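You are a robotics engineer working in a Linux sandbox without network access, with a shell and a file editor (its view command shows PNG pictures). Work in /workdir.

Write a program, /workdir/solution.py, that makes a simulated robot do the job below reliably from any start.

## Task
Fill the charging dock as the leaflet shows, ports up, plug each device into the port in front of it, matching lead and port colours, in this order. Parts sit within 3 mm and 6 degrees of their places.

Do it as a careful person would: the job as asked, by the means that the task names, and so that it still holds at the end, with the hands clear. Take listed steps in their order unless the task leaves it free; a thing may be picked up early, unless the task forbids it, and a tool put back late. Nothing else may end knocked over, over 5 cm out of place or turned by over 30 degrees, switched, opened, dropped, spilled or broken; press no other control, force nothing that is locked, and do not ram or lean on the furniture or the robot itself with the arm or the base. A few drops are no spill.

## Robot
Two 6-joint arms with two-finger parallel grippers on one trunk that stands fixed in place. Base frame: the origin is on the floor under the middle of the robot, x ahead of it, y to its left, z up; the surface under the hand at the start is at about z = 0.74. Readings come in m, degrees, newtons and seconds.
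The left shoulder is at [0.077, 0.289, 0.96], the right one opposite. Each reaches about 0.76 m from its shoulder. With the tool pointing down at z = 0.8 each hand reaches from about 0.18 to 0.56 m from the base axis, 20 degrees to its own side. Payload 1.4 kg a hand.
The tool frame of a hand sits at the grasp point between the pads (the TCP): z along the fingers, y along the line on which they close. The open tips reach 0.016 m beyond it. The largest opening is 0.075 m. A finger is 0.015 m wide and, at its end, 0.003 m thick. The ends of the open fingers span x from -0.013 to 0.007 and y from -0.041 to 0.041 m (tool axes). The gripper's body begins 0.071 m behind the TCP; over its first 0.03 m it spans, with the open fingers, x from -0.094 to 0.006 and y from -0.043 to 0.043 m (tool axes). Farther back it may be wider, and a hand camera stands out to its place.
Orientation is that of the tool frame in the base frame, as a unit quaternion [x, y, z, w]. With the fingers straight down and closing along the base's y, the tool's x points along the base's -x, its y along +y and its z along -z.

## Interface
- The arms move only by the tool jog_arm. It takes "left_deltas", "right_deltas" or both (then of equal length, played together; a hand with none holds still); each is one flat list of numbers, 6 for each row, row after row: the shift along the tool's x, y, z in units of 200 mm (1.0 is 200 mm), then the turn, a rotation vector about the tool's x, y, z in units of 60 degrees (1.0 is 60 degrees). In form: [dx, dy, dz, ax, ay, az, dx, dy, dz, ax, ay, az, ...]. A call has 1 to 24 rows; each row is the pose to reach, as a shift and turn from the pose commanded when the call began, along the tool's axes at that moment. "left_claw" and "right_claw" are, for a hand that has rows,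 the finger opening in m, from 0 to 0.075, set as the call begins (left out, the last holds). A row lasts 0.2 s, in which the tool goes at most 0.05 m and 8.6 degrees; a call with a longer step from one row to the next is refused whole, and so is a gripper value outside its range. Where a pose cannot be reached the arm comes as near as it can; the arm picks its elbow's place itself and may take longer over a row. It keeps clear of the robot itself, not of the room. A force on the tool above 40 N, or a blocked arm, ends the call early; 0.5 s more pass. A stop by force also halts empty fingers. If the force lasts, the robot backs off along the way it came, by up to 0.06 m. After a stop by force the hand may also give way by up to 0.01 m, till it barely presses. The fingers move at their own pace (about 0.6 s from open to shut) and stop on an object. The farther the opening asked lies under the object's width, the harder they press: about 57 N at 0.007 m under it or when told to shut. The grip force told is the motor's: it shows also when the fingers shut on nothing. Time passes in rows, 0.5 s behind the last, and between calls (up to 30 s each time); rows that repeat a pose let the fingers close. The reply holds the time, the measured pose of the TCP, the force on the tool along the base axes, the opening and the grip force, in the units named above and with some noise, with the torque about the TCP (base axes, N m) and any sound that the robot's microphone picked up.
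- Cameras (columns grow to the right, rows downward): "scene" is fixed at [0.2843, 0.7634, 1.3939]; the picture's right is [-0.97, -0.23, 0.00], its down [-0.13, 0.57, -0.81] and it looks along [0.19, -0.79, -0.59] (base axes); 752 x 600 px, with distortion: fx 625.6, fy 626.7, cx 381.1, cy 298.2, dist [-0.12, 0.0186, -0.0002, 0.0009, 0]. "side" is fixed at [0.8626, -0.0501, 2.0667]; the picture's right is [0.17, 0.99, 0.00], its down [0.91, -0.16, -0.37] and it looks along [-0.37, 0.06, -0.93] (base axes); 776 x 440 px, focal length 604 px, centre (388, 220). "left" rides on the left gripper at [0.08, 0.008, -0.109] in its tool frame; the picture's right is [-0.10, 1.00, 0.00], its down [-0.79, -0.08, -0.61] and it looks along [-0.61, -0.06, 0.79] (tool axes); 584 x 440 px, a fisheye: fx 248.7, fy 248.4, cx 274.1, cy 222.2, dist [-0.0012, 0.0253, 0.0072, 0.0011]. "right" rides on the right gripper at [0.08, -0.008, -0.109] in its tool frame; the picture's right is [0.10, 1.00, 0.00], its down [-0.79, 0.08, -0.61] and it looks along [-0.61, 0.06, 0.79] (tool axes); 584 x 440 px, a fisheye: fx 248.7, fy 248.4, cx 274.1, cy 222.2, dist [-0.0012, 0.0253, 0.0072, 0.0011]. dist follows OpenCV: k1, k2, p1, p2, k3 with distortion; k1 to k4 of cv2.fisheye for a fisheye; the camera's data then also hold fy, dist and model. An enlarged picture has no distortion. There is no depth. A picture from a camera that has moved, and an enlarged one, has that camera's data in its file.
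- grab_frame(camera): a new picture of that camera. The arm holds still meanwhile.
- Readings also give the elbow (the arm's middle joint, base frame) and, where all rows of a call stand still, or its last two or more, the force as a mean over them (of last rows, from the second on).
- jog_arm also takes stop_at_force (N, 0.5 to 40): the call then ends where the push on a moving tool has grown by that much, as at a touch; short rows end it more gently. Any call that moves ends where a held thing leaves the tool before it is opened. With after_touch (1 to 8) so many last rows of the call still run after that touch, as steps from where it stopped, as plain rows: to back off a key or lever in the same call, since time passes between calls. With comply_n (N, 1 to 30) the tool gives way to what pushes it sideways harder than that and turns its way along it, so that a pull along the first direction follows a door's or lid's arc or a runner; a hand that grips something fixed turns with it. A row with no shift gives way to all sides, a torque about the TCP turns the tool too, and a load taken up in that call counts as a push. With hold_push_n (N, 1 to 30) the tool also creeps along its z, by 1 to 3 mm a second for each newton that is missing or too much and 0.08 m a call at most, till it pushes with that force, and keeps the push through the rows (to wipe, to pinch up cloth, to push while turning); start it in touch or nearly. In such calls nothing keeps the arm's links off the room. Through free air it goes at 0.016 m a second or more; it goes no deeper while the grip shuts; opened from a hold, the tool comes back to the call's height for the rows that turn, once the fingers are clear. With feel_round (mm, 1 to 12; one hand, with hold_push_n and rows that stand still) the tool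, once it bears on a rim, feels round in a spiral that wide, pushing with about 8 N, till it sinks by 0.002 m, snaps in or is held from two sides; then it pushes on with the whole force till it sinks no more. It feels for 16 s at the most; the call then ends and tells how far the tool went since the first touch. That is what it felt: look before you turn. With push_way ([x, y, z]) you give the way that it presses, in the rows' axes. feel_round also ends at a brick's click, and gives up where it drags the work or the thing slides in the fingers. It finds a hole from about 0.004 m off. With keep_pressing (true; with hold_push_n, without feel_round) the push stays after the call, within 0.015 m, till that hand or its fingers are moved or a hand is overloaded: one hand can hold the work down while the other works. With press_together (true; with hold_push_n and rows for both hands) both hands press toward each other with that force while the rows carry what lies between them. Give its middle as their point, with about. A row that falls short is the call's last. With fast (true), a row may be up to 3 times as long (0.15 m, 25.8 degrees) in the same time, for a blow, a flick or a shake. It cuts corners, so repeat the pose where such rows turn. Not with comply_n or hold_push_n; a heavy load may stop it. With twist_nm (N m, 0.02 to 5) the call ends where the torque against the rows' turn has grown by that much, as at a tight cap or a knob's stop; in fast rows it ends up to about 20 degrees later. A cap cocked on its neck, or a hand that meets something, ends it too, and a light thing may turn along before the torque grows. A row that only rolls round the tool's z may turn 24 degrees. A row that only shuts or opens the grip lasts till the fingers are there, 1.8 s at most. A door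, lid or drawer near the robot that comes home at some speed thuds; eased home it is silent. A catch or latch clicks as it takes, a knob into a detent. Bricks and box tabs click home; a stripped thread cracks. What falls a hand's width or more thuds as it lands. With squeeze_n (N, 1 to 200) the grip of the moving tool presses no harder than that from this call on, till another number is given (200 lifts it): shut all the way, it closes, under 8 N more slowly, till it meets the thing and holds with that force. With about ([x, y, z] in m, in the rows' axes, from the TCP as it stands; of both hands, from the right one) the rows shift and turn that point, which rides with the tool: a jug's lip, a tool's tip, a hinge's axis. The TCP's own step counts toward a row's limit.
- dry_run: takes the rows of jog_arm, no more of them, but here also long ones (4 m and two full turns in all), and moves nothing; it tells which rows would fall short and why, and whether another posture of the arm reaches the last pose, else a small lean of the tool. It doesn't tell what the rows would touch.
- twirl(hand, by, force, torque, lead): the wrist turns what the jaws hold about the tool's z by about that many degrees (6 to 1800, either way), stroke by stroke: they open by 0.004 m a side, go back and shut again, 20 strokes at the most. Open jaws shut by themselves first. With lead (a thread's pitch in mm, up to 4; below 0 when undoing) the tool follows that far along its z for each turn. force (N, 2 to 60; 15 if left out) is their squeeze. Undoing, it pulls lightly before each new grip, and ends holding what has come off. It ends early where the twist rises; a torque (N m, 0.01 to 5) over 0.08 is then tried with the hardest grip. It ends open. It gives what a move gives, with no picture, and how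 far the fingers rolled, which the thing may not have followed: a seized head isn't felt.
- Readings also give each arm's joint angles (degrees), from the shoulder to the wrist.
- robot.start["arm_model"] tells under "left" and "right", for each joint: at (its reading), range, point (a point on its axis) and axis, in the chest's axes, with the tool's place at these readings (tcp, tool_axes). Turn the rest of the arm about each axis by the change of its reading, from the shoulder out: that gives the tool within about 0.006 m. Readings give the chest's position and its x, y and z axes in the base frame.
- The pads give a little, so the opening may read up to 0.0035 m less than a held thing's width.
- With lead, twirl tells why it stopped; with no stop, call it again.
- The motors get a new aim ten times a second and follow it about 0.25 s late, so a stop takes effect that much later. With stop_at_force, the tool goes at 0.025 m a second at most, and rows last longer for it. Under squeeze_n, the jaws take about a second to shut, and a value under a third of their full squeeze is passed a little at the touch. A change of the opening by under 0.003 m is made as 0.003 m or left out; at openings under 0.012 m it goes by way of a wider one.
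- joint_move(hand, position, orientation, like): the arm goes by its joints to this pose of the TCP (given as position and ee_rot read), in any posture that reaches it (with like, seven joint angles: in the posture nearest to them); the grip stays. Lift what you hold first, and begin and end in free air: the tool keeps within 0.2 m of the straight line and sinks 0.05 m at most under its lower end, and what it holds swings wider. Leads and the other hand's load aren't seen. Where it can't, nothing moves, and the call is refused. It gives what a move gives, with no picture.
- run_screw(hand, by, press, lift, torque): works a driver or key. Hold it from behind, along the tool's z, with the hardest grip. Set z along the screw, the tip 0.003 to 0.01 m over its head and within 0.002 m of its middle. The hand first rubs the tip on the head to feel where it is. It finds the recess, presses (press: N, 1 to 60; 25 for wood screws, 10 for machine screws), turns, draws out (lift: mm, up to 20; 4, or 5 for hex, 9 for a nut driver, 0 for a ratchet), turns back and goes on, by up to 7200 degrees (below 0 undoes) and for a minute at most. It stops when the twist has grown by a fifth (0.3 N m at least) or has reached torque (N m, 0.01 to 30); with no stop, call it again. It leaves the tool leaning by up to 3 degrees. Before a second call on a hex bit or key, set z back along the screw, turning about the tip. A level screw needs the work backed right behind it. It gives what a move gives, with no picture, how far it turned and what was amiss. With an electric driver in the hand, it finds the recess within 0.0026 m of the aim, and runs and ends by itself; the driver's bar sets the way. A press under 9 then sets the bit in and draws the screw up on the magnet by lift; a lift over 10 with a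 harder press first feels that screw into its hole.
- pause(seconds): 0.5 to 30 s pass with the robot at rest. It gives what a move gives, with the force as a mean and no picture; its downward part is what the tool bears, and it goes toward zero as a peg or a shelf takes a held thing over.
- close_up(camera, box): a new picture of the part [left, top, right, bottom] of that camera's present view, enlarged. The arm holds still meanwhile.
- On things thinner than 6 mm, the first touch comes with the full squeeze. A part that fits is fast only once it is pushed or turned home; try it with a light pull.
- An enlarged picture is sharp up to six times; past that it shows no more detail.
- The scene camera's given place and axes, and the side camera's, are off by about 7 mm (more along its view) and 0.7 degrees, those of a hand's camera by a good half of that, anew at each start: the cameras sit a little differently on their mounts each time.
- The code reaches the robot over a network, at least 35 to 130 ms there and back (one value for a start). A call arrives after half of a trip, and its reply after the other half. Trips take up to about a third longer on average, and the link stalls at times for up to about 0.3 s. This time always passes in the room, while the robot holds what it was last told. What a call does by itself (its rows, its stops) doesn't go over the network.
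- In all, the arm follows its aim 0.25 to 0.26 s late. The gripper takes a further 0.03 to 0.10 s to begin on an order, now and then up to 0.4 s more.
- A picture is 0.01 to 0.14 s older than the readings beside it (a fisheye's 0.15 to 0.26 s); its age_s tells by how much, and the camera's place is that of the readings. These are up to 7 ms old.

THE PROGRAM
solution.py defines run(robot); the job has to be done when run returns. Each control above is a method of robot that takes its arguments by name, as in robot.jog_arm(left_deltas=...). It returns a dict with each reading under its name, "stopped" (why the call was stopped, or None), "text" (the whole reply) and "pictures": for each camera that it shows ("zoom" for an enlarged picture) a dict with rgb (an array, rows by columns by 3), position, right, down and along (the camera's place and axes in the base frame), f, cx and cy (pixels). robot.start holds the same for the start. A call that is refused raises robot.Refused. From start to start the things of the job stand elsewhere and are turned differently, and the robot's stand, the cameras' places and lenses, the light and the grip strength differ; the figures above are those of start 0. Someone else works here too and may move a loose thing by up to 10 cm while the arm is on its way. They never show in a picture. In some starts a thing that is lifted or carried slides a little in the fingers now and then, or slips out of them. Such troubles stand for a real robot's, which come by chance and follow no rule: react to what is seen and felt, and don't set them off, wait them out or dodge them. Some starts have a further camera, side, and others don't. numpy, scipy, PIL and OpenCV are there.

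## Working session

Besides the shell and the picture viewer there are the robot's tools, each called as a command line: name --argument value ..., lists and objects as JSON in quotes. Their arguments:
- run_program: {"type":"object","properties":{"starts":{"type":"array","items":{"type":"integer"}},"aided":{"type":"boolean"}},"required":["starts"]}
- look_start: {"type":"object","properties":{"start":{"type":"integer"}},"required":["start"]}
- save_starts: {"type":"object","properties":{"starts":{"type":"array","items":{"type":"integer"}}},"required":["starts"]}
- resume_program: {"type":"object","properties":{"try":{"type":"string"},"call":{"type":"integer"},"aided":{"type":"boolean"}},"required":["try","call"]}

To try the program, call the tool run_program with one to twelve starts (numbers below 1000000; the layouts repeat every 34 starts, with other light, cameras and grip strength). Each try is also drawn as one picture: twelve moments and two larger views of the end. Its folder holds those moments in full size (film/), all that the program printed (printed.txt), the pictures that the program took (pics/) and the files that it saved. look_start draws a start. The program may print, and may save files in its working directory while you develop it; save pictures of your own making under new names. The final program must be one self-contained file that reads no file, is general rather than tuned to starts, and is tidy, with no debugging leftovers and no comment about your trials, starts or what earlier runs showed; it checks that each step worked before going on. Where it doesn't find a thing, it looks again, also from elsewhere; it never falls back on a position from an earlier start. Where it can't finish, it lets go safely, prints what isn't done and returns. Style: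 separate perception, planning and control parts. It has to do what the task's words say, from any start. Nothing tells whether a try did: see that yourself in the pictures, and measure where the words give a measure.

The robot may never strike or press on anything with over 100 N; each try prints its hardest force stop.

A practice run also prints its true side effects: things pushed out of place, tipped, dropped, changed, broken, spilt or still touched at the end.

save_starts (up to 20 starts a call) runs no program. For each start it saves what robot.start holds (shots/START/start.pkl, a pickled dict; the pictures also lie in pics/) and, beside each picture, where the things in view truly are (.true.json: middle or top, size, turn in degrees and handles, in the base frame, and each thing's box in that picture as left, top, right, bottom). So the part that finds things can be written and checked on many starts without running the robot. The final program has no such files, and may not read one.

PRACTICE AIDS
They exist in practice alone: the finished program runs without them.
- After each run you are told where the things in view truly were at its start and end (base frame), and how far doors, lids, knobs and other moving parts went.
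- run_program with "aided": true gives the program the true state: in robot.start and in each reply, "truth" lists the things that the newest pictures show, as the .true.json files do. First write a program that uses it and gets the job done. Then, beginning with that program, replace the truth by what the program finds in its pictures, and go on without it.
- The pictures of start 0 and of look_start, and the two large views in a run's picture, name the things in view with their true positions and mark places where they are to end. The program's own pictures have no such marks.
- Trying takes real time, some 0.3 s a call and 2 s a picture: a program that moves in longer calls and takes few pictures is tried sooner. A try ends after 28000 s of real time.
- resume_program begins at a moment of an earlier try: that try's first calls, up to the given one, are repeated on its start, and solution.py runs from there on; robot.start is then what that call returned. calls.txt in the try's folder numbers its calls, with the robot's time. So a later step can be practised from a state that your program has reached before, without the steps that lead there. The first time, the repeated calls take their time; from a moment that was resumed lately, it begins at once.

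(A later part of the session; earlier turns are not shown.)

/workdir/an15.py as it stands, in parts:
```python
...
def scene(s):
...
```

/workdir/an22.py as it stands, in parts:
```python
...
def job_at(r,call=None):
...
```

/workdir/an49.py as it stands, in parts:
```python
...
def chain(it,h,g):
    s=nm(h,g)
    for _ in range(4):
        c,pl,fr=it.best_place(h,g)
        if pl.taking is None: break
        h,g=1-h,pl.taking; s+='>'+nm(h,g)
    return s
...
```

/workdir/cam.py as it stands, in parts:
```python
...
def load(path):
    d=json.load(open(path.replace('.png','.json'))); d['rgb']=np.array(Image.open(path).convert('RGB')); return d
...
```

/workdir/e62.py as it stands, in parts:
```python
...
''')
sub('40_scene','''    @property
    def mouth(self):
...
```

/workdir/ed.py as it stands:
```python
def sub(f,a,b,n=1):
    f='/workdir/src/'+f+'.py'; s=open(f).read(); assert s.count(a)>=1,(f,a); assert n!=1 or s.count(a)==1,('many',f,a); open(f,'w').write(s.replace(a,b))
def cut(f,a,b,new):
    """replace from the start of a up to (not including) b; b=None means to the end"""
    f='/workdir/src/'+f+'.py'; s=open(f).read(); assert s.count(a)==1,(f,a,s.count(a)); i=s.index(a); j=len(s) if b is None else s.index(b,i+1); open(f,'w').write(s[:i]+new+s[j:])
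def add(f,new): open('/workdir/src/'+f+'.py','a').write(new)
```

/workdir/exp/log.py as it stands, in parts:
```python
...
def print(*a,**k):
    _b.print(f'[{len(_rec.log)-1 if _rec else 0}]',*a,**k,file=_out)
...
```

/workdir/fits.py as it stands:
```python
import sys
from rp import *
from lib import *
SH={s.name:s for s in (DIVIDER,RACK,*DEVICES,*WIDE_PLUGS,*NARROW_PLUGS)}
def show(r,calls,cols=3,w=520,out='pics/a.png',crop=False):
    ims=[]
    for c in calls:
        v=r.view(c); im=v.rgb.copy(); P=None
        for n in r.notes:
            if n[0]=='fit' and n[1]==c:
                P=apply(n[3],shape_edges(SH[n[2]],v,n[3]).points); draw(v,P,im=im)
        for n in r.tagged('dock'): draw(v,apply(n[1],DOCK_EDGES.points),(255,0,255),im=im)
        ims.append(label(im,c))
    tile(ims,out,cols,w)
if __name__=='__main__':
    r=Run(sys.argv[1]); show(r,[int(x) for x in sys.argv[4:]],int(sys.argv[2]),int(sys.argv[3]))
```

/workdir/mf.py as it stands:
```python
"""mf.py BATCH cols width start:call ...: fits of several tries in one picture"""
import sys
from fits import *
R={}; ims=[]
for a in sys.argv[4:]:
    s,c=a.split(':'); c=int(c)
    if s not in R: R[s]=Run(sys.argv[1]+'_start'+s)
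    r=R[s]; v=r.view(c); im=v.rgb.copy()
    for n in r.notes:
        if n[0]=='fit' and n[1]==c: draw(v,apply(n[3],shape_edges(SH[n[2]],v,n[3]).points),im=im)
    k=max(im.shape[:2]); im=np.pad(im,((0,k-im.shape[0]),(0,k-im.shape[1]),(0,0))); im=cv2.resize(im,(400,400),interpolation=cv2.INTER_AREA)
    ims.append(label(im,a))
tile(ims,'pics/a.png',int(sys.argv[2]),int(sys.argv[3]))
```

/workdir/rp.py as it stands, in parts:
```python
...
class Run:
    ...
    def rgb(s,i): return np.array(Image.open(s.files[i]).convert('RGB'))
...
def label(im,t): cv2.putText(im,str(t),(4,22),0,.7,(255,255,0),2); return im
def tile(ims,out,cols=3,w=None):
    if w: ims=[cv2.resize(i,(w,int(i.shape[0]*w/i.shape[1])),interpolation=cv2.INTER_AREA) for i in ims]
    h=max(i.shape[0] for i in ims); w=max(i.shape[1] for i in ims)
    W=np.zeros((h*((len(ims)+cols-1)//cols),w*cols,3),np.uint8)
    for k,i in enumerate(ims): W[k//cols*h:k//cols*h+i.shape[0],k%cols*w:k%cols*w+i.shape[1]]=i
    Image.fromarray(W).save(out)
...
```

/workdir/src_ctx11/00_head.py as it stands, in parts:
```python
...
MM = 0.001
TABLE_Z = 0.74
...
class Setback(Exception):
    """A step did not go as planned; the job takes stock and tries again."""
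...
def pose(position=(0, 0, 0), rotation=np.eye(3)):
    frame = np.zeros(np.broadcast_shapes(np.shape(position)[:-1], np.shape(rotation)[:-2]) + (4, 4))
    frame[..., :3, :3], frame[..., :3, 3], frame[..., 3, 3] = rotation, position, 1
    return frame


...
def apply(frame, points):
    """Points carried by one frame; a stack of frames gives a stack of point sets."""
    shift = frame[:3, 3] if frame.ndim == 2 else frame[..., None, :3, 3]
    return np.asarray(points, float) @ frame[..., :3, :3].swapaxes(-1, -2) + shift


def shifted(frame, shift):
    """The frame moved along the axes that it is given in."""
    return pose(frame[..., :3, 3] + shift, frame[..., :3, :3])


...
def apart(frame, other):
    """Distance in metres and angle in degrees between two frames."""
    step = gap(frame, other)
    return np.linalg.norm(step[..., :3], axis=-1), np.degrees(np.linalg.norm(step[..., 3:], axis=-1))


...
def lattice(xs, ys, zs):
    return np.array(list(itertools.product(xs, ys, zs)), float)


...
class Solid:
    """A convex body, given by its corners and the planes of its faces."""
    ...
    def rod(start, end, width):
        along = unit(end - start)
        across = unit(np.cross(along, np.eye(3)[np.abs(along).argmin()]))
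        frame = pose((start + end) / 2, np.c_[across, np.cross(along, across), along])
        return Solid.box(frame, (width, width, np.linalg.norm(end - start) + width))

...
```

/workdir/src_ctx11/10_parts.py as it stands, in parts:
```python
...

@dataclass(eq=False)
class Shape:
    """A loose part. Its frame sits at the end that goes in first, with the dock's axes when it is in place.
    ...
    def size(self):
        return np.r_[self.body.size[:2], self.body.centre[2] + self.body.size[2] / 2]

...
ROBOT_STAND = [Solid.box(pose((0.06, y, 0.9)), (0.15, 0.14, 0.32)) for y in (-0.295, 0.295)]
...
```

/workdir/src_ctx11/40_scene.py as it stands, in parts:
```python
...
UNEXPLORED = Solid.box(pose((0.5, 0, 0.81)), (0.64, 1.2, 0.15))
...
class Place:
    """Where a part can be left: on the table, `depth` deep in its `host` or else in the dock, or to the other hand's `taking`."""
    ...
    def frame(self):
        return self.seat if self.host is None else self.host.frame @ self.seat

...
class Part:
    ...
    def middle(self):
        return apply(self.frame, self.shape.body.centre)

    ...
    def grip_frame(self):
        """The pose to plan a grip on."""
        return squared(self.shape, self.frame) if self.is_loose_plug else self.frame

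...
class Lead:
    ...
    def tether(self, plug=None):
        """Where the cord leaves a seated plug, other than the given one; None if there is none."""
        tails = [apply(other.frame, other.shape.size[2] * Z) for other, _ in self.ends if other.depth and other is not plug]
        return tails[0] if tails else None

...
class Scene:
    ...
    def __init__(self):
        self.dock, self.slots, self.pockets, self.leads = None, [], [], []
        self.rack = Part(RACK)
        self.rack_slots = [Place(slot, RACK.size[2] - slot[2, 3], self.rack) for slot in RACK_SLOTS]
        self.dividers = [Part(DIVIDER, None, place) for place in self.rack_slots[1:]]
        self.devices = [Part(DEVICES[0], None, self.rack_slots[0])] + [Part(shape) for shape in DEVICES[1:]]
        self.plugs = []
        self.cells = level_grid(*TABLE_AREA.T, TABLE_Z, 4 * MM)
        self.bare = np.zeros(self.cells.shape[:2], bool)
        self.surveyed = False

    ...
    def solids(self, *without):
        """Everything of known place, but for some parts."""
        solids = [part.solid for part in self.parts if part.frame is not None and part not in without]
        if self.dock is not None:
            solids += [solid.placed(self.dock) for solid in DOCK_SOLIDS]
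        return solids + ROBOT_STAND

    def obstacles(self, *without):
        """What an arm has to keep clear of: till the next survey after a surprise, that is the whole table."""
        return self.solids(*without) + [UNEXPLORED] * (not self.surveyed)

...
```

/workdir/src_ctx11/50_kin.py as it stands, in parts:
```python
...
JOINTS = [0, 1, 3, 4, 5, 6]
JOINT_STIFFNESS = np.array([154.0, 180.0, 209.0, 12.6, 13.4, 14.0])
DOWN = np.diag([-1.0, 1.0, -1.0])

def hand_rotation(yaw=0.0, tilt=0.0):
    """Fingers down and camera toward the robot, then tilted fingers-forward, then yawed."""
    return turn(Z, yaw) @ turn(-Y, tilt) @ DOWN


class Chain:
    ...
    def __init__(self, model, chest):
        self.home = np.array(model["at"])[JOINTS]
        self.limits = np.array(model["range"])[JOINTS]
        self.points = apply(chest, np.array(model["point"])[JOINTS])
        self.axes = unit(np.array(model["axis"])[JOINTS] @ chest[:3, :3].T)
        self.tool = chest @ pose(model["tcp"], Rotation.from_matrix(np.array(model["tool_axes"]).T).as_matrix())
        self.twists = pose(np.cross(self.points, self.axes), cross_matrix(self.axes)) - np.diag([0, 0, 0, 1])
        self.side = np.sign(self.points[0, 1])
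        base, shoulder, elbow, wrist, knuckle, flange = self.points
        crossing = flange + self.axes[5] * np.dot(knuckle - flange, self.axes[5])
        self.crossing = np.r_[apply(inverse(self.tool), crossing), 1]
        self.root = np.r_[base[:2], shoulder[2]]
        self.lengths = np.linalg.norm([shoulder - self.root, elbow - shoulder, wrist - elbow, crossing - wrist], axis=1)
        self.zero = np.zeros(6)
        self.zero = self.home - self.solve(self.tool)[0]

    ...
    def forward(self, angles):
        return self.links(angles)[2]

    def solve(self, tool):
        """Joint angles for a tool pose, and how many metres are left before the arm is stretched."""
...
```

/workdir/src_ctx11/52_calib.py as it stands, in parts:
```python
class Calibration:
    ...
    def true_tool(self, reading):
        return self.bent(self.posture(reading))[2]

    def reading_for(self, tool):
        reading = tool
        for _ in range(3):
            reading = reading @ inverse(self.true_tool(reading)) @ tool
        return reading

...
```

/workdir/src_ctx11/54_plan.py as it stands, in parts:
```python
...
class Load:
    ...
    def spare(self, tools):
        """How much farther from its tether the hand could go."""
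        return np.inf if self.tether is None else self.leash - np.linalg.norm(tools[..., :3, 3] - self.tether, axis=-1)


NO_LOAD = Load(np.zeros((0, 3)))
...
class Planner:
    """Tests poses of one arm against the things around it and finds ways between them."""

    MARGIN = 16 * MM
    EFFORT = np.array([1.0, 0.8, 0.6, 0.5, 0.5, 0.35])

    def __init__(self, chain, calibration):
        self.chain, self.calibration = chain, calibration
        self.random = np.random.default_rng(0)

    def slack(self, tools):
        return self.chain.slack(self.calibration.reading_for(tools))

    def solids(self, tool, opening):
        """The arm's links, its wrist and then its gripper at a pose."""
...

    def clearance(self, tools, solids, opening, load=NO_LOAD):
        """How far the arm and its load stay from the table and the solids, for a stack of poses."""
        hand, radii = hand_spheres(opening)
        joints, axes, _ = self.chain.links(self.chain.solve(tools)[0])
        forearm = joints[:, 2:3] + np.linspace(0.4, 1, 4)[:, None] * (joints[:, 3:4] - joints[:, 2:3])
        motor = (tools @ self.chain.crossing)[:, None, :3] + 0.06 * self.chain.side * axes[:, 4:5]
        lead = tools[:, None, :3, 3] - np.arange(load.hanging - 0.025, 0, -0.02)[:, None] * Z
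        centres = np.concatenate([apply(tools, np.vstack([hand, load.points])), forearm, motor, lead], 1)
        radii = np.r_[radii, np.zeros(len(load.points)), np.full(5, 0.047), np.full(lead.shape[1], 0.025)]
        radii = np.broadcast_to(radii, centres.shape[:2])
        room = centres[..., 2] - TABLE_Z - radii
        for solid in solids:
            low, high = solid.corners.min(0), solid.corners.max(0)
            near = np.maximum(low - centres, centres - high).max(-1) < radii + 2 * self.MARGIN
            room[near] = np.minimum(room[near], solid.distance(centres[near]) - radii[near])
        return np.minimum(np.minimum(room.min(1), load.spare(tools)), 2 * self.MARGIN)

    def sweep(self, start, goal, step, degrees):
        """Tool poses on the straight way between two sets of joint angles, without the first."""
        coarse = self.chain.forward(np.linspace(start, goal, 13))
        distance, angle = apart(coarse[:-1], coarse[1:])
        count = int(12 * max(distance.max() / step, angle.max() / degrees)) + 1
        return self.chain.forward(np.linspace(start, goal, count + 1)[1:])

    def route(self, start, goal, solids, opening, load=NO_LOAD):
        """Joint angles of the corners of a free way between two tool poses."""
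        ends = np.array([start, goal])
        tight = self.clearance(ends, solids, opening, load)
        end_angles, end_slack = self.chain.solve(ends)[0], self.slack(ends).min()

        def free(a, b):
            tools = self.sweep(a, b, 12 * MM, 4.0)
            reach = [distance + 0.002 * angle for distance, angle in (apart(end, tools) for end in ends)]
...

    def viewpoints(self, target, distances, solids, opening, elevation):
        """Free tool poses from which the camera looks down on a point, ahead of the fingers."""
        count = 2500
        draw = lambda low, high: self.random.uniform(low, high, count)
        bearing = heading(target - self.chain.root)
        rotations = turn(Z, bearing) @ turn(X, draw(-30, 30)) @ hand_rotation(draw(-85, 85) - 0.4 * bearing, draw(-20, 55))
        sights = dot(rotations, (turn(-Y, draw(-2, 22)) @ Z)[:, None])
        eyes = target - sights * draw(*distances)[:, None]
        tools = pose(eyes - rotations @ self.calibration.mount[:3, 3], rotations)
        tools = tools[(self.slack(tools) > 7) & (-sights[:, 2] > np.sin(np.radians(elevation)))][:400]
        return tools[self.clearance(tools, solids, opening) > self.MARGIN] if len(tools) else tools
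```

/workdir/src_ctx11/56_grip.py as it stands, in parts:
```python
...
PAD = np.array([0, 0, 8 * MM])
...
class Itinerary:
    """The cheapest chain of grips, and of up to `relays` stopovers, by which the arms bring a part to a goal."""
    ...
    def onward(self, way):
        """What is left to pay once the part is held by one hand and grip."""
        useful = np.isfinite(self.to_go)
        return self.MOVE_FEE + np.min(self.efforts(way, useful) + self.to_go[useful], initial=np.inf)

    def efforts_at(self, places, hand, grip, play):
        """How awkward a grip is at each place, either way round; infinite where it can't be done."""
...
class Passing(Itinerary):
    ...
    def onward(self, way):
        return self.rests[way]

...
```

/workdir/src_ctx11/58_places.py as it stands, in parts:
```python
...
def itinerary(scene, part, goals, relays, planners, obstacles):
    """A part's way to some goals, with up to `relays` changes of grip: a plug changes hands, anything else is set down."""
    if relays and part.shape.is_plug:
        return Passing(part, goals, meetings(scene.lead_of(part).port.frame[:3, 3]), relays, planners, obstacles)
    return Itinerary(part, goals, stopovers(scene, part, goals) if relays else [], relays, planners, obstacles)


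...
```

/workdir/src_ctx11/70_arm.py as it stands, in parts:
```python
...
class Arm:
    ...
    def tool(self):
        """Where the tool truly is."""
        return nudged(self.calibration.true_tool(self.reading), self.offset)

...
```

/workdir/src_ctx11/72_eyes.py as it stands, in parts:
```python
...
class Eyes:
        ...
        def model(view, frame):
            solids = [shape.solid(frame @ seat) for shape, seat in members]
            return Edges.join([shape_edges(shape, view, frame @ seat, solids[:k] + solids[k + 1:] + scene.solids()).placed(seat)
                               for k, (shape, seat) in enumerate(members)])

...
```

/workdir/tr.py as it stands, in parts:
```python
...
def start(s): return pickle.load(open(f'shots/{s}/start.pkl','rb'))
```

```bash
cd /workdir && cat src/34_search.py; for c in red white blue yellow; do echo -n "$c: "; grep -h "  plug .* $c" runs/028*/out.txt | awk '{print $6}' | sort -n | awk '{a[NR]=$1} END{for(i=1;i<=NR&&a[i]<1.4;i++) printf "%s ",a[i]; print "n=" NR, "med", a[int(NR/2)]}'; done
```

```text
# ======================================================================
# Perception: searching for a part by its colour and silhouette
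# ======================================================================

STANDING = np.eye(3)[None]
ROLLING = turn(Y, 90) @ turn(Z, np.arange(0, 180, 30.0))
LYING = ROLLING[::3]


class Evidence:
    """How much each pixel of a view looks like a tint, and how far the sight is free there.

    `solids` stand in the way, and so may anything of the `veils` tints. `alike` are known things
    of the same tint, which tell nothing new.
    """
    COARSE = 4

    def __init__(self, view, tint, solids, alike=(), veils=()):
        self.view = view
        ratios = cv2.GaussianBlur(view.image, (0, 0), 0.6) / view.table
        own = likeness(ratios, tint)
        self.layer = (own / (own + likeness(ratios, "table") + 0.12)).astype(np.float32)
        columns, rows = np.meshgrid(np.arange(0, view.width + self.COARSE, self.COARSE),
                                    np.arange(0, view.height + self.COARSE, self.COARSE))
        ahead = view.eye + view.rays(np.stack([columns, rows], -1))
        depth = np.min([solid.entry(view.eye, ahead) for solid in [*view.blockers, *solids]], 0, initial=9.0)
        for solid in alike:
            depth[solid.entry(view.eye, ahead, MM) <= depth + 3 * MM] = 0
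        coarse = view.sample(np.stack([columns, rows], -1).reshape(-1, 2)) / view.table
        for veil in veils:
            depth[likeness(coarse, veil) > 0.25 + likeness(coarse, "table")] = 0
        self.depth = ndimage.minimum_filter(depth.reshape(rows.shape), 2).astype(np.float32)

    def read(self, points, layer=None):
        """The layer's values at points, and whether they are in sight."""
        pixels = self.view.project(points)
        free = self.view.sample(pixels / self.COARSE, self.depth) + 4 * MM
        seen = self.view.shows(pixels) & (np.linalg.norm(points - self.view.eye, axis=-1) < free)
        return self.view.sample(pixels, self.layer if layer is None else layer), seen

    def girth(self, points):
        """The radius of the largest ball close to each point that would show the tint all over."""
        inside = cv2.distanceTransform((self.layer > 0.45).astype(np.uint8), cv2.DIST_L2, 3)
        scales = self.view.focal[0] / np.linalg.norm(points - self.view.eye, axis=-1)
        radius, seen = self.read(points, ndimage.maximum_filter(inside, int(4 * MM * np.median(scales)) | 1))
        return radius / scales, seen


def agreement(shape, frames, evidence, margin):
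    """How well the views bear out a part at each of a stack of poses, from below 0 up to 1."""
    block, axes = shape.body, frames[:, :3, :3].swapaxes(1, 2)
    centres, half = apply(frames, block.centre[None]), block.size / 2 - 0.3 * block.rounding
    core = apply(frames, block.centre + np.vstack([CUBE * (0.5, 0.3, 0.7), [(0, 0, 0)]]) * block.size)
    spots = apply(frames, shape.marks[:, :3])
    stations = np.array([-0.75, -0.25, 0.25, 0.75])[:, None] * (axes * half[:, None])[:, :, None, None]
    total, weight = np.zeros(len(frames)), np.full(len(frames), 0.25)
    for witness in evidence:
        sight = centres - witness.view.eye
        distance = np.linalg.norm(sight, axis=-1)
        across = np.cross(axes, unit(sight))
        lengths = np.linalg.norm(across, axis=-1) * np.sqrt(half)
        lengths = (lengths / lengths.sum(1, keepdims=True) / 8)[:, :, None, None]
        across = unit(across)
        corners = (np.sign(across @ axes.swapaxes(1, 2)) * (1 - np.eye(3)) * half) @ axes
        sides = np.array([-1, 1])[:, None, None]
        rim = centres[:, None, None] + stations + sides * corners[:, :, None, None]
        step = np.maximum(margin, 1.3 * distance / witness.view.focal[0])[..., None, None, None]
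        step = step * sides * across[:, :, None, None]
        (inner, inner_seen), (outer, outer_seen) = witness.read(rim - step), witness.read(rim + step)
        seen = lengths * (inner_seen & outer_seen)
        filled, core_seen = witness.read(core)
        marked, marks_seen = witness.read(spots)
        total += np.sum(seen * (inner - outer), axis=(1, 2, 3)) - 0.5 * np.mean(core_seen * np.maximum(0.75 - filled, 0), 1)
        total -= 0.07 * np.sum(marks_seen * np.maximum(np.abs(marked - shape.marks[:, 3]) - 0.25, 0), 1)
        weight += 0.85 * seen.sum(axis=(1, 2, 3)) + 0.15 * core_seen.mean(1)
    return total / weight


def blobs(shape, evidence, low, high, count):
    """Points in a box where the views agree on a lump of the part's colour and thickness."""
    thickness, widest = np.sort(shape.body.size)[:2]
    step = np.clip(thickness / 2, 3.5 * MM, 8 * MM)
    grid = np.stack(np.meshgrid(*(np.arange(a, b, step) for a, b in zip(low, high)), indexing="ij"), -1)
    votes, voters = np.zeros(grid.shape[:3]), np.full(grid.shape[:3], 1.5)
    for witness in evidence:
        radius, seen = witness.girth(grid)
        votes += seen * (np.minimum(radius / (0.38 * thickness), 1) ** 2 * (radius < 0.8 * widest) - 0.3 * (radius == 0))
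        voters += seen
    votes = ndimage.gaussian_filter(votes / voters, 0.8)
    peaks = (votes == ndimage.maximum_filter(votes, int(shape.body.size[2] / step * 0.6) | 1)) & (votes > 0.1)
    return grid[peaks][np.argsort(-votes[peaks])[:count]]


def evolve(shape, frames, evidence, freedom, random):
    """Breeds poses toward the best agreement. `freedom` tells which of the base's six axes may change."""
    size = shape.body.size
    for share in (1.0, 0.7, 0.5, 0.35, 0.25, 0.17, 0.1, 0.06):
        margin = np.clip(share * 0.12 * size.max(), 0.05 * size.max(), 0.45 * size.min())
        scores = agreement(shape, frames, evidence, margin)
        best = np.argsort(-scores)[:max(4, int(24 * share))]
        parents = frames[np.resize(best, 160)]
        steps = random.normal(size=(160, 6)) * freedom * share * np.r_[[0.2 * size.max()] * 3, [0.45] * 3]
        steps *= random.random((160, 6)) < 0.6
        steps[:len(best)] = 0
        middles = apply(parents, shape.body.centre[None])[:, 0] + steps[:, :3]
        frames = pose(middles, spin(steps[:, 3:]) @ parents[:, :3, :3]) @ pose(-shape.body.centre)
    return float(scores[best[0]]), frames[0]


def resting(shape, stance, middles, yaws, level=TABLE_Z):
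    """Poses of a part that rests on a level in a stance, with its middle above given points."""
    height = np.abs(stance[2]) @ shape.body.size / 2
    middles = np.asarray(middles) * (1, 1, 0) + (level + height) * Z
    return pose(middles, turn(Z, yaws) @ stance) @ pose(-shape.body.centre)


def search(shape, evidence, low, high, stances, tumbling=False, count=5):
    """Likely poses of a part in a box, each with its agreement and whether it rests flat, the best first."""
    random, size, broods = np.random.default_rng(0), shape.body.size, []
    for blob in blobs(shape, evidence, low, high, 4 * count):
        scatter = blob + random.normal(size=(300, 3)) * 0.12 * size.max()
        for stance in stances:
            if blob[2] < TABLE_Z + np.abs(stance[2]) @ size + 12 * MM:
                broods.append((resting(shape, stance, scatter, random.uniform(0, 360, 300)), True))
        if tumbling:
            broods.append((pose(scatter, Rotation.random(300, random_state=random).as_matrix()) @ pose(-shape.body.centre), False))
    broods.sort(key=lambda brood: -agreement(shape, brood[0], evidence, 0.45 * size.min()).max())
    found = []
    for flat in (True, False):
        for frames in [frames for frames, rests in broods if rests == flat][:count]:
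            score, frame = evolve(shape, frames, evidence, np.array([1, 1, 0, 0, 0, 1]) if flat else np.ones(6), random)
            found.append((score + 0.03 * flat, frame, flat))
    return sorted(found, key=lambda entry: -entry[0])
red: 1.0 1.06 1.11 1.12 1.13 1.14 1.27 1.37 1.38 n=75 med 1.61
white: 1.0 1.01 1.01 1.02 1.02 1.03 1.03 1.04 1.04 1.04 1.05 1.07 1.08 1.08 1.09 1.09 1.1 1.11 1.12 1.14 1.15 1.16 1.18 1.18 1.2 1.2 1.2 1.21 1.21 1.23 1.23 1.24 1.24 1.24 1.24 1.24 1.25 1.25 1.25 1.28 1.28 1.29 1.29 1.29 1.3 1.3 1.3 1.3 1.31 1.33 1.34 1.35 1.36 1.36 1.36 1.36 1.36 1.36 1.36 1.36 1.37 1.37 1.38 1.38 1.39 1.39 1.39 1.39 n=97 med 1.3
blue: 1.03 1.08 1.32 1.33 1.34 1.35 1.38 n=71 med 1.65
yellow: 1.01 1.01 1.02 1.03 1.04 1.05 1.05 1.06 1.07 1.09 1.11 1.14 1.15 1.15 1.16 1.18 1.2 1.23 1.25 1.26 1.32 1.33 1.34 1.35 1.36 1.38 1.38 1.39 n=91 med 1.52
```

```bash
cd /workdir && python3 - <<'E'
from rp import *
r=Run('028_start51'); ks=sorted(k for k in r.files if 1102<k<1113); print(ks)
ims=[label(r.rgb(k),k) for k in ks[:3]]
r=Run('028_start37'); ks=sorted(k for k in r.files if 695<k<711); print(ks)
ims+=[label(r.rgb(k),k) for k in ks[-3:]]
tile([cv2.resize(i,(440,330)) for i in ims],'pics/a.png',3)
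E
```

```text
[1104, 1106, 1108, 1110, 1112]
[697, 700, 703, 706, 708, 710]
```

View /workdir/pics/a.png

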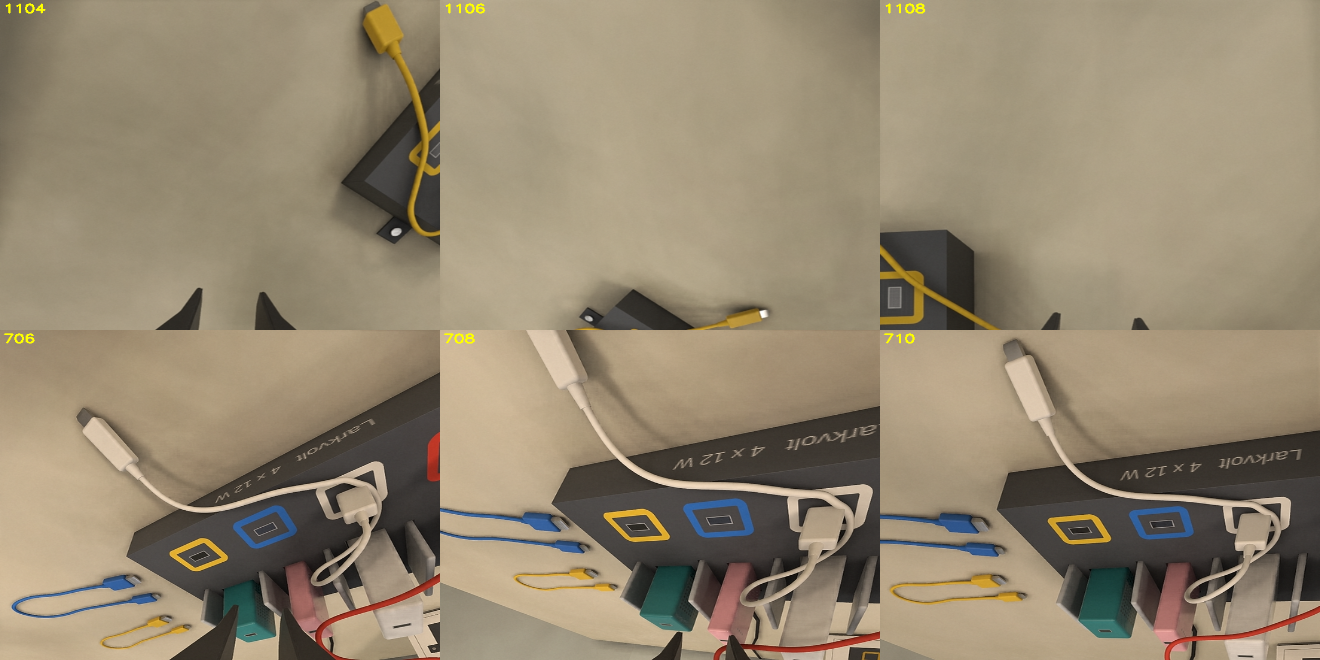

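```bash
cd /workdir && cat > an58.py <<'E'
from an22 import *
r=Run('028_start37'); J=job_at(r,704); S=J.scene; lead=S.leads[1]; p=lead.narrow
print(p.frame[:3,3]*1000,p.frame[:3,:3],p.grip_frame[:3,3]*1000,S.dock[:3,3])
t=time.time(); plan=itinerary(S,p,[lead.socket],2,J.planners,S.solids(p)); print(time.time()-t)
here=[Place(p.grip_frame)]
for way,(h,g) in enumerate(plan.ways):
    e=plan.efforts_at(here,h,g,7*MM)[0]
    if np.isfinite(e).any(): print(h,g.tool[:3,2],round(apply(g.tool,PAD)[2]*1000),g.width,e,plan.rests[way],np.isfinite(plan.strains[way]).sum())
print([(h,g.tool[:3,2].round(1),round(apply(g.tool,PAD)[2]*1000),round(Itinerary.onward(plan,w),1)) for w,(h,g) in enumerate(plan.ways) if np.isfinite(Itinerary.onward(plan,w))])
E
python3 an58.py | cut -c1-900
```

```text
[397.8  -95.82 747.46] [[ 0.18  0.1   0.98]
 [ 0.85  0.49 -0.2 ]
 [-0.5   0.87  0.  ]] [397.8  -95.82 746.45] [ 0.48 -0.04  0.78]
9.418306589126587
[(0, array([ 0.6,  0. , -0.8]), 21, np.float64(5.0)), (0, array([ 0.6,  0. , -0.8]), 26, np.float64(5.4)), (0, array([ 0.6,  0. , -0.8]), 29, np.float64(6.8)), (0, array([ 0.8,  0. , -0.6]), 21, np.float64(5.3)), (0, array([ 0.8,  0. , -0.6]), 26, np.float64(5.6)), (0, array([ 0.8,  0. , -0.6]), 29, np.float64(7.1)), (0, array([ 0. ,  0.6, -0.8]), 21, np.float64(7.8)), (0, array([ 0. ,  0.6, -0.8]), 26, np.float64(8.2)), (0, array([ 0. ,  0.6, -0.8]), 29, np.float64(9.7)), (0, array([-0.6,  0. , -0.8]), 21, np.float64(5.0)), (0, array([-0.6,  0. , -0.8]), 26, np.float64(5.4)), (0, array([-0.6,  0. , -0.8]), 29, np.float64(6.8)), (0, array([-0.8,  0. , -0.6]), 21, np.float64(5.3)), (0, array([-0.8,  0. , -0.6]), 26, np.float64(5.6)), (0, array([-0.8,  0. , -0.6]), 29, np.float64(7.1)), (0, array([ 0. , -0.6, -0.8]), 21, np.float64(7.8)), (0, array([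 0. , -0.6, -0.8]), 26, np.float64(8.2))
```

```bash
cd /workdir && sed -n 1,62p src/52_calib.py; cat > an59.py <<'E'
from an22 import *
for d in sorted(glob.glob('runs/028*')):
    r=Run(d); J=job_at(r,600)
    T=pose((0.22,-0.25,0.82),hand_rotation(0,0))
    print(d[-2:],[((a.calibration.true_tool(T)-T)[:3,3]*1000).round() for a in J.arms],J.scene.dock[:2,3]*1000)
E
python3 an59.py
```

```text
class Calibration:
    """Learns, from sightings of the dock, where a hand truly is for a given reading.

    It estimates the seat of the camera, the seat of the arm, and each joint's zero and sag.
    """

    PRIOR = np.r_[spreads(4, 0.45), spreads(8, [1.0, 1.2, 0.5]), np.radians([0.8, 0.8, 1.2, 2, 2, 2.5]),
                  np.radians([1e-3, 0.1, 0.2, 0.4, 0.8, 0.5])]
    WOBBLE = spreads(0.45, 0.1)
    LINK_MIDDLES = np.array([[0, 0.5, 0.5, 0, 0, 0], [0, 0, 0.5, 0.5, 0, 0], [0, 0, 0, 0, 1, 0]])
    HAND_MIDDLES = np.array([(-0.044, 0, -0.16), (-0.04, 0, -0.1)])
    BORNE = np.triu(np.ones((6, 5)), -1) * [1.0, 0.9, 0.45, 0.4, 0.6]

    def __init__(self, chain, nominal_mount):
        self.chain, self.nominal_mount = chain, nominal_mount
        self.values = np.zeros(len(self.PRIOR))
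        self.covariance = np.diag(self.PRIOR ** 2)
        self.sightings, self.seats = [], []

    @property
    def mount(self):
        """The camera's pose in the tool frame."""
        return nudged(self.nominal_mount, self.values[:6])

    def posture(self, reading):
        """The joint angles behind a reading, and the torques that the arm's weight puts on them."""
        angles = self.chain.solve(reading)[0]
        points, axes, tool = self.chain.links(angles)
        places = np.concatenate([self.LINK_MIDDLES @ points, apply(tool, self.HAND_MIDDLES)], -2)
        levers = np.cross(places[..., None, :, :] - points[..., None, :], -9.81 * Z)
        torques = dot(dot(levers, axes[..., None, :]), self.BORNE)
        return angles, torques, inverse(tool) @ reading

    def bent(self, posture):
        """Points and axes of the joints, and the pose of the tool, as they truly are."""
        angles, torques, remainder = posture
        root = pose(self.chain.root)
        seat = nudged(root, self.values[6:12]) @ inverse(root)
        points, axes, tool = self.chain.links(angles + np.degrees(self.values[12:18] + self.values[18:] * torques))
        return apply(seat, points), axes @ seat[:3, :3].T, seat @ tool @ remainder

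    def true_tool(self, reading):
        return self.bent(self.posture(reading))[2]

    def reading_for(self, tool):
        reading = tool
        for _ in range(3):
            reading = reading @ inverse(self.true_tool(reading)) @ tool
        return reading

    def camera_and_slopes(self, posture):
        points, axes, tool = self.bent(posture)
        camera = tool @ self.mount
        joints = np.vstack([np.cross(axes, camera[:3, 3] - points) @ camera[:3, :3], axes @ camera[:3, :3]])
        joints = np.hstack([joints[:6], joints[6:]]).T
        return camera, np.hstack([np.eye(6), adjoint(inverse(camera) @ pose(self.chain.root)), joints, joints * posture[1]])

    def add_sighting(self, reading, camera, dock, information):
        """Takes in a camera pose that was measured against the dock."""
        carry = adjoint(inverse(camera) @ dock)
36 [array([10.,  7., -6.]), array([ 7.,  3., -2.])] [481.92   4.43]
37 [array([-6.,  4., -6.]), array([ 1.,  4., -2.])] [476.25 -42.15]
38 [array([-10., -18.,  -4.]), array([ -4., -19.,  -2.])] [ 468.32 -112.81]
41 [array([-21., -36.,  -4.]), array([-11., -31.,  -2.])] [ 465.02 -187.54]
44 [array([ -5., -10.,  -7.]), array([ -4., -11.,  -1.])] [467.81  -7.46]
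45 [array([  5.,  18., -19.]), array([-5., -1., -1.])] [472.02  -2.43]
47 [array([ 16.,  22., -12.]), array([ 7.,  2., -1.])] [480.3  -96.12]
48 [array([ 19.,  -0., -14.]), array([ 11., -16.,  -1.])] [ 486.14 -113.85]
50 [array([  6.,  10., -12.]), array([ 4., 11., -2.])] [478.55 -90.02]
51 [array([  7.,  -2., -11.]), array([ -2., -14.,  -1.])] [471.35 -63.28]
52 [array([-7.,  8., -7.]), array([-9.,  3., -2.])] [466.66   2.15]
53 [array([-6., -7., -9.]), array([ -6., -13.,  -1.])] [ 468.39 -114.62]
```

```bash
cd /workdir && cat ed.py && cat > e1.py <<'E'
from ed import *
# --- scene
sub('40_scene','''@dataclass(eq=False)
class Place:''','''class Canopy:
    """The room that the cord of a seated plug may take up: a mound around the plug's tail."""

    def __init__(self, tail):
        self.top = tail + 0.04 * Z
        self.corners = self.top + lattice((-0.15, 0.15), (-0.15, 0.15), (-0.3, 0))

    def distance(self, points):
        """How high points are above the mound."""
        aside = np.linalg.norm((points - self.top)[..., :2], axis=-1)
        return points[..., 2] - self.top[2] + 2 * np.maximum(aside - 0.045, 0)


@dataclass(eq=False)
class Place:''')
sub('40_scene','''    @property
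    def depth(self):
        return self.place.depth''','''    @property
    def tail(self):
        return apply(self.frame, self.shape.size[2] * Z)

    @property
    def depth(self):
        return self.place.depth''')
sub('40_scene','''[apply(other.frame, other.shape.size[2] * Z) for other''','''[other.tail for other''')
sub('40_scene','''        self.plugs = []
''','''        self.plugs, self.stand = [], ROBOT_STAND
''')
sub('40_scene','''        return solids + ROBOT_STAND
''','''        return solids + self.stand

    def canopies(self):
        return [Canopy(plug.tail) for plug in self.plugs if plug.depth]

    def stalks(self):
        """The first stretch of cord above each seated plug."""
        return [Solid.rod(plug.tail, plug.tail + 0.025 * Z, 10 * MM) for plug in self.plugs if plug.depth]
''')
sub('40_scene','''self.solids(*without) + [UNEXPLORED]''','''self.solids(*without) + self.canopies() + [UNEXPLORED]''')
# --- planner
sub('54_plan','''    """Tests poses of one arm against the things around it and finds ways between them."""
''','''    """Tests poses of one arm against the things around it and finds ways between them.

    `mishaps` are the poses in which the arm has had a setback.
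    """
''')
sub('54_plan','''    EFFORT = np.array([1.0, 0.8, 0.6, 0.5, 0.5, 0.35])
''','''    EFFORT = np.array([1.0, 0.8, 0.6, 0.5, 0.5, 0.35])
    EXIT_SLOPES = np.array([0.15, 0.5, 0.15])
''')
sub('54_plan','''        self.random = np.random.default_rng(0)

    def slack(self, tools):
        return self.chain.slack(self.calibration.reading_for(tools))
''','''        self.random, self.mishaps = np.random.default_rng(0), []

    def slack(self, tools):
        return self.chain.slack(self.calibration.reading_for(tools))

    def reluctance(self, tools):
        """A fee for poses like those of earlier mishaps."""
        gaps = (apart(mishap, tools) for mishap in self.mishaps)
        return sum((3.0 * (distance < 0.05) * (angle < 20) for distance, angle in gaps), np.zeros(tools.shape[:-2]))
''')
sub('54_plan','''    def clearance(self, tools, solids, opening, load=NO_LOAD):
        """How far the arm and its load stay from the table and the solids, for a stack of poses."""
''','''    def rooms(self, tools, obstacles, opening, load=NO_LOAD):
        """How far the arm and its load stay from the table and the solids, from the canopies and from the end of the leash."""
''')
cut('54_plan','''        room = centres[..., 2] - TABLE_Z - radii''','''    def sweep(self''','''        hard, soft = centres[..., 2] - TABLE_Z - radii, np.full(radii.shape, np.inf)
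        for obstacle in obstacles:
            low, high = obstacle.corners.min(0), obstacle.corners.max(0)
            near = np.maximum(low - centres, centres - high).max(-1) < radii + 2 * self.MARGIN
            room = soft if isinstance(obstacle, Canopy) else hard
            room[near] = np.minimum(room[near], obstacle.distance(centres[near]) - radii[near])
        return np.minimum(np.broadcast_arrays(hard.min(1), soft.min(1), load.spare(tools)), 2 * self.MARGIN).T

    def clearance(self, tools, obstacles, opening, load=NO_LOAD):
        return self.rooms(tools, obstacles, opening, load).min(1)

''')
cut('54_plan','''    def route(self''','''    def viewpoints(self''','''    def route(self, start, goal, obstacles, opening, load=NO_LOAD):
        """Joint angles of the corners of a free way between two tool poses. It brushes cords only if it has to."""
        if self.slack(goal) < 0 or load.spare(goal) < -0.04:
            raise Setback("a pose is out of reach")
        solids = [obstacle for obstacle in obstacles if isinstance(obstacle, Solid)]
        for heeded, scatter in ((obstacles, 0.6), (obstacles, 1.0), (solids, 0.6), (solids, 1.0), (solids, 1.5), (solids, 1.5)):
            corners = self.find_way(np.array([start, goal]), scatter, heeded, opening, load)
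            if corners is not None:
                if heeded is solids and len(solids) < len(obstacles): print("  BRUSH", start[:3, 3] * 1000, goal[:3, 3] * 1000)
                return corners
        raise Setback("no free way for the arm")

    def find_way(self, ends, scatter, *setting):
        """The shortest way between two poses, by some random stopovers, on which the room grows as it leaves either end."""
        tight, end_slack = self.rooms(ends, *setting)[:, None], self.slack(ends).min()

        def free(a, b):
            tools = self.sweep(a, b, 12 * MM, 4.0)
            reach = np.array([distance + 0.002 * angle for distance, angle in (apart(end, tools) for end in ends)])
            needed = np.minimum(self.MARGIN, np.min(tight + self.EXIT_SLOPES * reach[..., None], 0)) - np.array([1.5, 8, 8]) * MM
            return self.slack(tools).min() > min(1.0, end_slack - 0.5) and np.all(self.rooms(tools, *setting) > needed)

        nodes = self.chain.solve(ends)[0]
        if free(*nodes):
            return nodes
        nodes = np.vstack([nodes, self.stopovers(ends, scatter, *setting)])
        cost = np.linalg.norm((nodes[:, None] - nodes) * self.EFFORT, axis=-1) + 8.0
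        cost[0, 1] = cost[1, 0] = 0
        known = set()
        for _ in range(120):
            lengths, before = dijkstra(cost, indices=1, return_predecessors=True)
            if np.isinf(lengths[0]):
                break
            path = [0]
            while path[-1] != 1:
                path.append(before[path[-1]])
            for a, b in zip(path, path[1:]):
                if (a, b) not in known and not free(nodes[a], nodes[b]):
                    cost[a, b] = cost[b, a] = 0
                    break
                known.add((a, b))
            else:
                return nodes[path]
        return None

    def stopovers(self, ends, scatter, *setting):
        """Free postures above both ends of a way and around its middle."""
        lifts = lattice((0, -0.03, -0.07, -0.12), [0], (0.025, 0.05, 0.09, 0.14, 0.2))
        above = np.concatenate([shifted(end, lifts) for end in ends])
        a, b = self.chain.solve(ends)[0]
        angles = a + self.random.random((300, 1)) * (b - a)
        angles += scatter * (self.random.normal(size=(300, 6)) * (8, 12, 14, 18, 10, 18) + (0, -10, 0, -8, 0, 0))
        tools = np.concatenate([above, self.chain.forward(np.clip(angles, *self.chain.limits.T))])
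        tools = tools[self.slack(tools) > 3]
        return self.chain.solve(tools[self.clearance(tools, *setting) > self.MARGIN][:80])[0]

''')
sub('50_kin','''        self.limits = np.array(model["range"])[JOINTS]
''','''        self.limits = np.array(model["range"])[JOINTS]
        self.limits[0, 1] = MOST_INWARD
''')
sub('50_kin','''DOWN = np''','''MOST_INWARD = 72.0
DOWN = np''')
E
python3 e1.py
```

```text
def sub(f,a,b,n=1):
    f='/workdir/src/'+f+'.py'; s=open(f).read(); assert s.count(a)>=1,(f,a); assert n!=1 or s.count(a)==1,('many',f,a); open(f,'w').write(s.replace(a,b))
def cut(f,a,b,new):
    """replace from the start of a up to (not including) b; b=None means to the end"""
    f='/workdir/src/'+f+'.py'; s=open(f).read(); assert s.count(a)==1,(f,a,s.count(a)); i=s.index(a); j=len(s) if b is None else s.index(b,i+1); open(f,'w').write(s[:i]+new+s[j:])
def add(f,new): open('/workdir/src/'+f+'.py','a').write(new)
```

```bash
cd /workdir && python3 - <<'E'
from ed import *
sub('50_kin','''        self.limits[0, 1] = MOST_INWARD
''','')
sub('50_kin','''MOST_INWARD = 72.0
''','')
E
for s in 36 38 41 53; do echo == $s; n=$(grep -n 'down.*True' runs/028_start$s/out.txt | tail -$([ $s = 38 ] && echo 2 || echo 1) | head -1 | cut -d: -f1); tail -n +$n runs/028_start$s/out.txt | grep -E 'measure|GONE|anchor|socket' | head -24 | awk '/anchor|socket/{a=a substr($2,1,1) $3 " "; next} {print a, $0; a=""}' | sed 's/measure //; s/ plug//; s/  */ /g' | cut -c1-110; done
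```

```text
== 36
a0.69 [1485] wide red 0.95 89 1.0 [ 0.05 -0.28 1.58 -1.71 -0.14 0.35]
a0.84 [1487] narrow red 0.5 47 1.0 [ 0.16 0.61 0.84 0.04 -0.89 0.27]
a0.82 [1489] narrow red 0.61 66 1.0 [ 0.77 0.49 0.97 3.64 -2.42 -0.25]
a0.67 [1491] wide white 0.55 52 0.61 [-0.38 -0.38 1.45 -6.02 9.1 2.42]
a0.87 [1493] narrow white 0.45 42 0.69 [-0.45 -0.03 1.51 -0.32 -0.22 0.12]
a0.76 [1495] narrow white 0.36 34 0.25 [ 0.1 -0.4 0.62 -0.36 -0.07 0.09]
a0.49 [1497] narrow white 0.45 42 0.84 [ 0.9 -0.58 1.04 -0.07 -0.1 -3.97]
a0.89 [1500] narrow white 0.56 68 0.98 [ 0.78 -0.42 7.07 -2.85 -6.18 0.36]
a0.85 [1502] wide blue 0.95 89 1.0 [ 0.05 0.22 1.47 0.52 -0.91 -0.7 ]
a0.7 [1504] narrow blue 0.9 85 1.0 [ 1.92 0.17 7.02 -7. 2.61 -1.11]
a0.72 [1506] wide yellow 0.95 89 1.0 [-0.1 0.38 0.95 0.65 0.54 -0.04]
a0.75 [1508] narrow yellow 0.85 80 1.0 [ 0.49 0.22 1.1 0.51 -1.18 -0.19]
== 38
a0.91 [1311] wide red 0.98 92 1.0 [ 0.1 -0.41 1.1 -1.16 -0.01 -0.28]
a0.87 [1313] narrow red 0.84 79 0.97 [ 0.23 -0.22 0.4 0.01 0.64 -0.17]
a0.88 [1315] wide white 0.68 64 0.16 [ 0.62 -0.59 1.64 2.06 0.29 0.14]
a0.62 [1317] wide white 0.47 42 0.25 [ 1.62 1. -0.73 -0.77 -2.02 -0.26]
a0.86 [1319] wide white 0.38 36 0.12 [ 0.45 -0.08 0.38 0.44 0.1 0.12]
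a0.82 [1322] wide white 0.65 60 0.22 [ 1.44 -0.19 -0.49 -7.82 -3.21 -2.61]
a0.84 [1324] wide white 0.49 46 0.11 [-0.45 0.13 0.43 -0.48 -0.18 0.1 ]
a0.82 [1326] wide white 0.56 53 0.3 [ 0.13 0.04 0.46 -0.3 0.15 -0.07]
 [1326] GONE wide white
a0.95 [1328] narrow white 0.8 75 0.55 [ 0.51 -0.12 0.87 1.03 -0.84 -2.02]
a0.8 [1330] wide blue 0.69 65 0.98 [-0. 0.17 -0.89 -0.06 0.19 0.11]
a0.76 [1332] narrow blue 0.71 67 1.0 [-0.04 0.05 0.83 0.19 0.39 -0.7 ]
== 41
a0.8 [1555] wide red 0.83 78 1.0 [ 0.03 0.12 0.1 -0.22 -0.16 -0.91]
a0.87 [1557] narrow red 0.73 69 1.0 [ 0.11 -0.37 -0.08 0.93 -0.53 -0.04]
a0.73 [1559] wide white 0.73 69 0.58 [-0.29 -0.83 2.01 -1.68 0.57 -0.55]
a0.98 [1561] narrow white 0.56 44 0.41 [-0.18 -0.52 -1.13 -3.43 10.32 0.08]
a0.68 [1563] wide blue 0.83 78 1.0 [-0.01 0.18 -0.36 -0.66 0.19 -0.14]
a0.68 [1566] narrow blue 0.86 81 1.0 [-0.41 0.15 0.83 0.81 0.84 0.22]
a0.78 [1569] wide yellow 0.94 88 1.0 [ 0.11 0.58 1.66 0.89 -0.31 -0.52]
a0.74 [1571] narrow yellow 0.67 63 1.0 [-0.28 -0.29 -0.16 -0.53 -1.74 0.46]
== 53
a0.9 [1325] wide red 0.73 69 0.0 [-0.99 -1.37 0.52 -2.63 1.43 0.21]
s0.61 [1327] narrow red 0.83 79 0.98 [-1.16 6.66 7.64 -0.22 -1.5 1.67]
a0.9 [1329] wide white 0.95 89 0.98 [-0.14 0.19 1.14 0.73 0.51 -0.95]
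a0.84 [1331] narrow white 0.78 73 1.0 [ 0.13 -0.67 0.7 -8.13 -0.1 1.11]
a0.8 [1333] wide blue 0.96 90 1.0 [-0.07 0.22 0.43 1.58 0.09 0.33]
a0.41 [1335] narrow blue 0.59 55 0.0 [26.97 -1.52 3.79 -0.73 0.98 1.7 ]
a0.91 [1337] narrow blue 0.48 45 1.0 [-0.53 -0.01 -0.09 -0.23 -0.2 0.3 ]
a0.49 [1339] narrow blue 0.41 39 0.94 [-0.21 1.3 1.87 0.03 -0.14 -3.52]
a0.52 [1343] narrow blue 0.77 72 1.0 [ 0.14 0.24 1.83 -2.86 -0.28 0.2 ]
a0.8 [1345] wide yellow 0.91 86 1.0 [ 0.08 0.4 0.07 2.62 -0.88 -0.21]
a0.62 [1347] narrow yellow 0.78 73 1.0 [-0.34 -0.13 0.68 0.02 0.5 -0.11]
```

```bash
cd /workdir && for x in 36:680 38:625 38:866 53:578; do s=${x%:*}; c=${x#*:}; echo == $x; grep -E "^\[($((c-2))|$((c-1))|$c)\]" runs/028_start$s/out.txt | grep -v home | head -8| cut -c1-100; done; python3 mf.py 028 4 400 36:679 36:680 38:624 38:625 38:865 38:866 53:577 53:578
```

```text
== 36:680
[678]    socket 0.2 4 [1.76 0.43]
[678]    anchor 0.18 14 [-0.21 -4.04  3.81 -0.02  0.04 -0.01]
[678]   gauge narrow red plug 1 0.77 65 0.61 [-0.04 -0.05  0.02  0.02 -0.03  0.16]
[679]    socket 0.06 4 [7.47 1.6 ]
[679]    anchor 0.21 11 [-0.27 -2.46  0.27 -0.01  0.    0.  ]
[680]    socket 0.1 4 [ 2.4  -2.29]
[680]    anchor 0.4 25 [ 0.02  0.56  3.7  -0.   -0.07  0.  ]
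[680] SETBACK the port for the narrow red plug is not to be seen
== 38:625
[624]    anchor 0.46 16 [ 0.04 -0.58 -0.54  0.15 -0.25 -0.  ]
[624]   gauge wide red plug 1 0.62 81 0.97 [ 0.21 -0.01  0.14 -0.56  0.19  0.14]
[625]    anchor 0.77 253 [ 0.81 -0.8  -0.06 -0.02 -0.02  0.09]
[625]   side 0.39 40 [ 1.29  0.11 -0.24 -0.01 -0.17 -0.  ]
[625] SETBACK the port for the wide red plug is not to be seen
== 38:866
[864]   down [-1.02 -0.03  1.53 -0.19  0.79  0.45] [0.4 0.9 3.8] False
[866]   gauge narrow white plug 1 0.69 45 0.0 [-0.12 -0.18  0.47  0.15 -0.19 -0.1 ]
[866] SETBACK the port for the narrow white plug is not to be seen
== 53:578
[576]    socket 0.28 4 [5.88 6.06]
[576]    anchor 0.43 26 [-3.8   4.95  1.57  0.06 -0.82  0.06]
[576]   gauge narrow red plug 1 0.72 63 0.69 [-10.31  -0.02   4.87  -0.62  36.16   0.26]
[577]    socket 0.35 4 [ 0.82 -6.39]
[577]    anchor 0.57 35 [-1.46  1.55  1.67 -0.   -0.03  0.02]
[577]   side 0.47 32 [-2.46 -0.33 -1.93 -0.61 -5.72 -0.18]
[578]    socket 0.98 4 [1.42 2.02]
[578]   side 0.31 30 [ 0.93 -0.08  1.46 -0.01  0.02 -0.  ]Traceback (most recent call last):
  File "/workdir/mf.py", line 8, in <module>
    r=R[s]; v=r.view(c); im=v.rgb.copy()
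              ~~~~~~^^^
  File "/workdir/rp.py", line 15, in view
    p=dict(list(s.log[i][2]['pictures'].values())[0]); p['rgb']=s.rgb(i)
           ~~~~~~~~~~~~~~~~~~~~~~~~~~~~~~~~~~~~~~^^^
IndexError: list index out of range
```

```bash
cd /workdir && python3 mf.py 028 4 380 36:678 36:679 36:680 38:624 38:625 38:866 53:576 53:577
```

```text
(no output)
```

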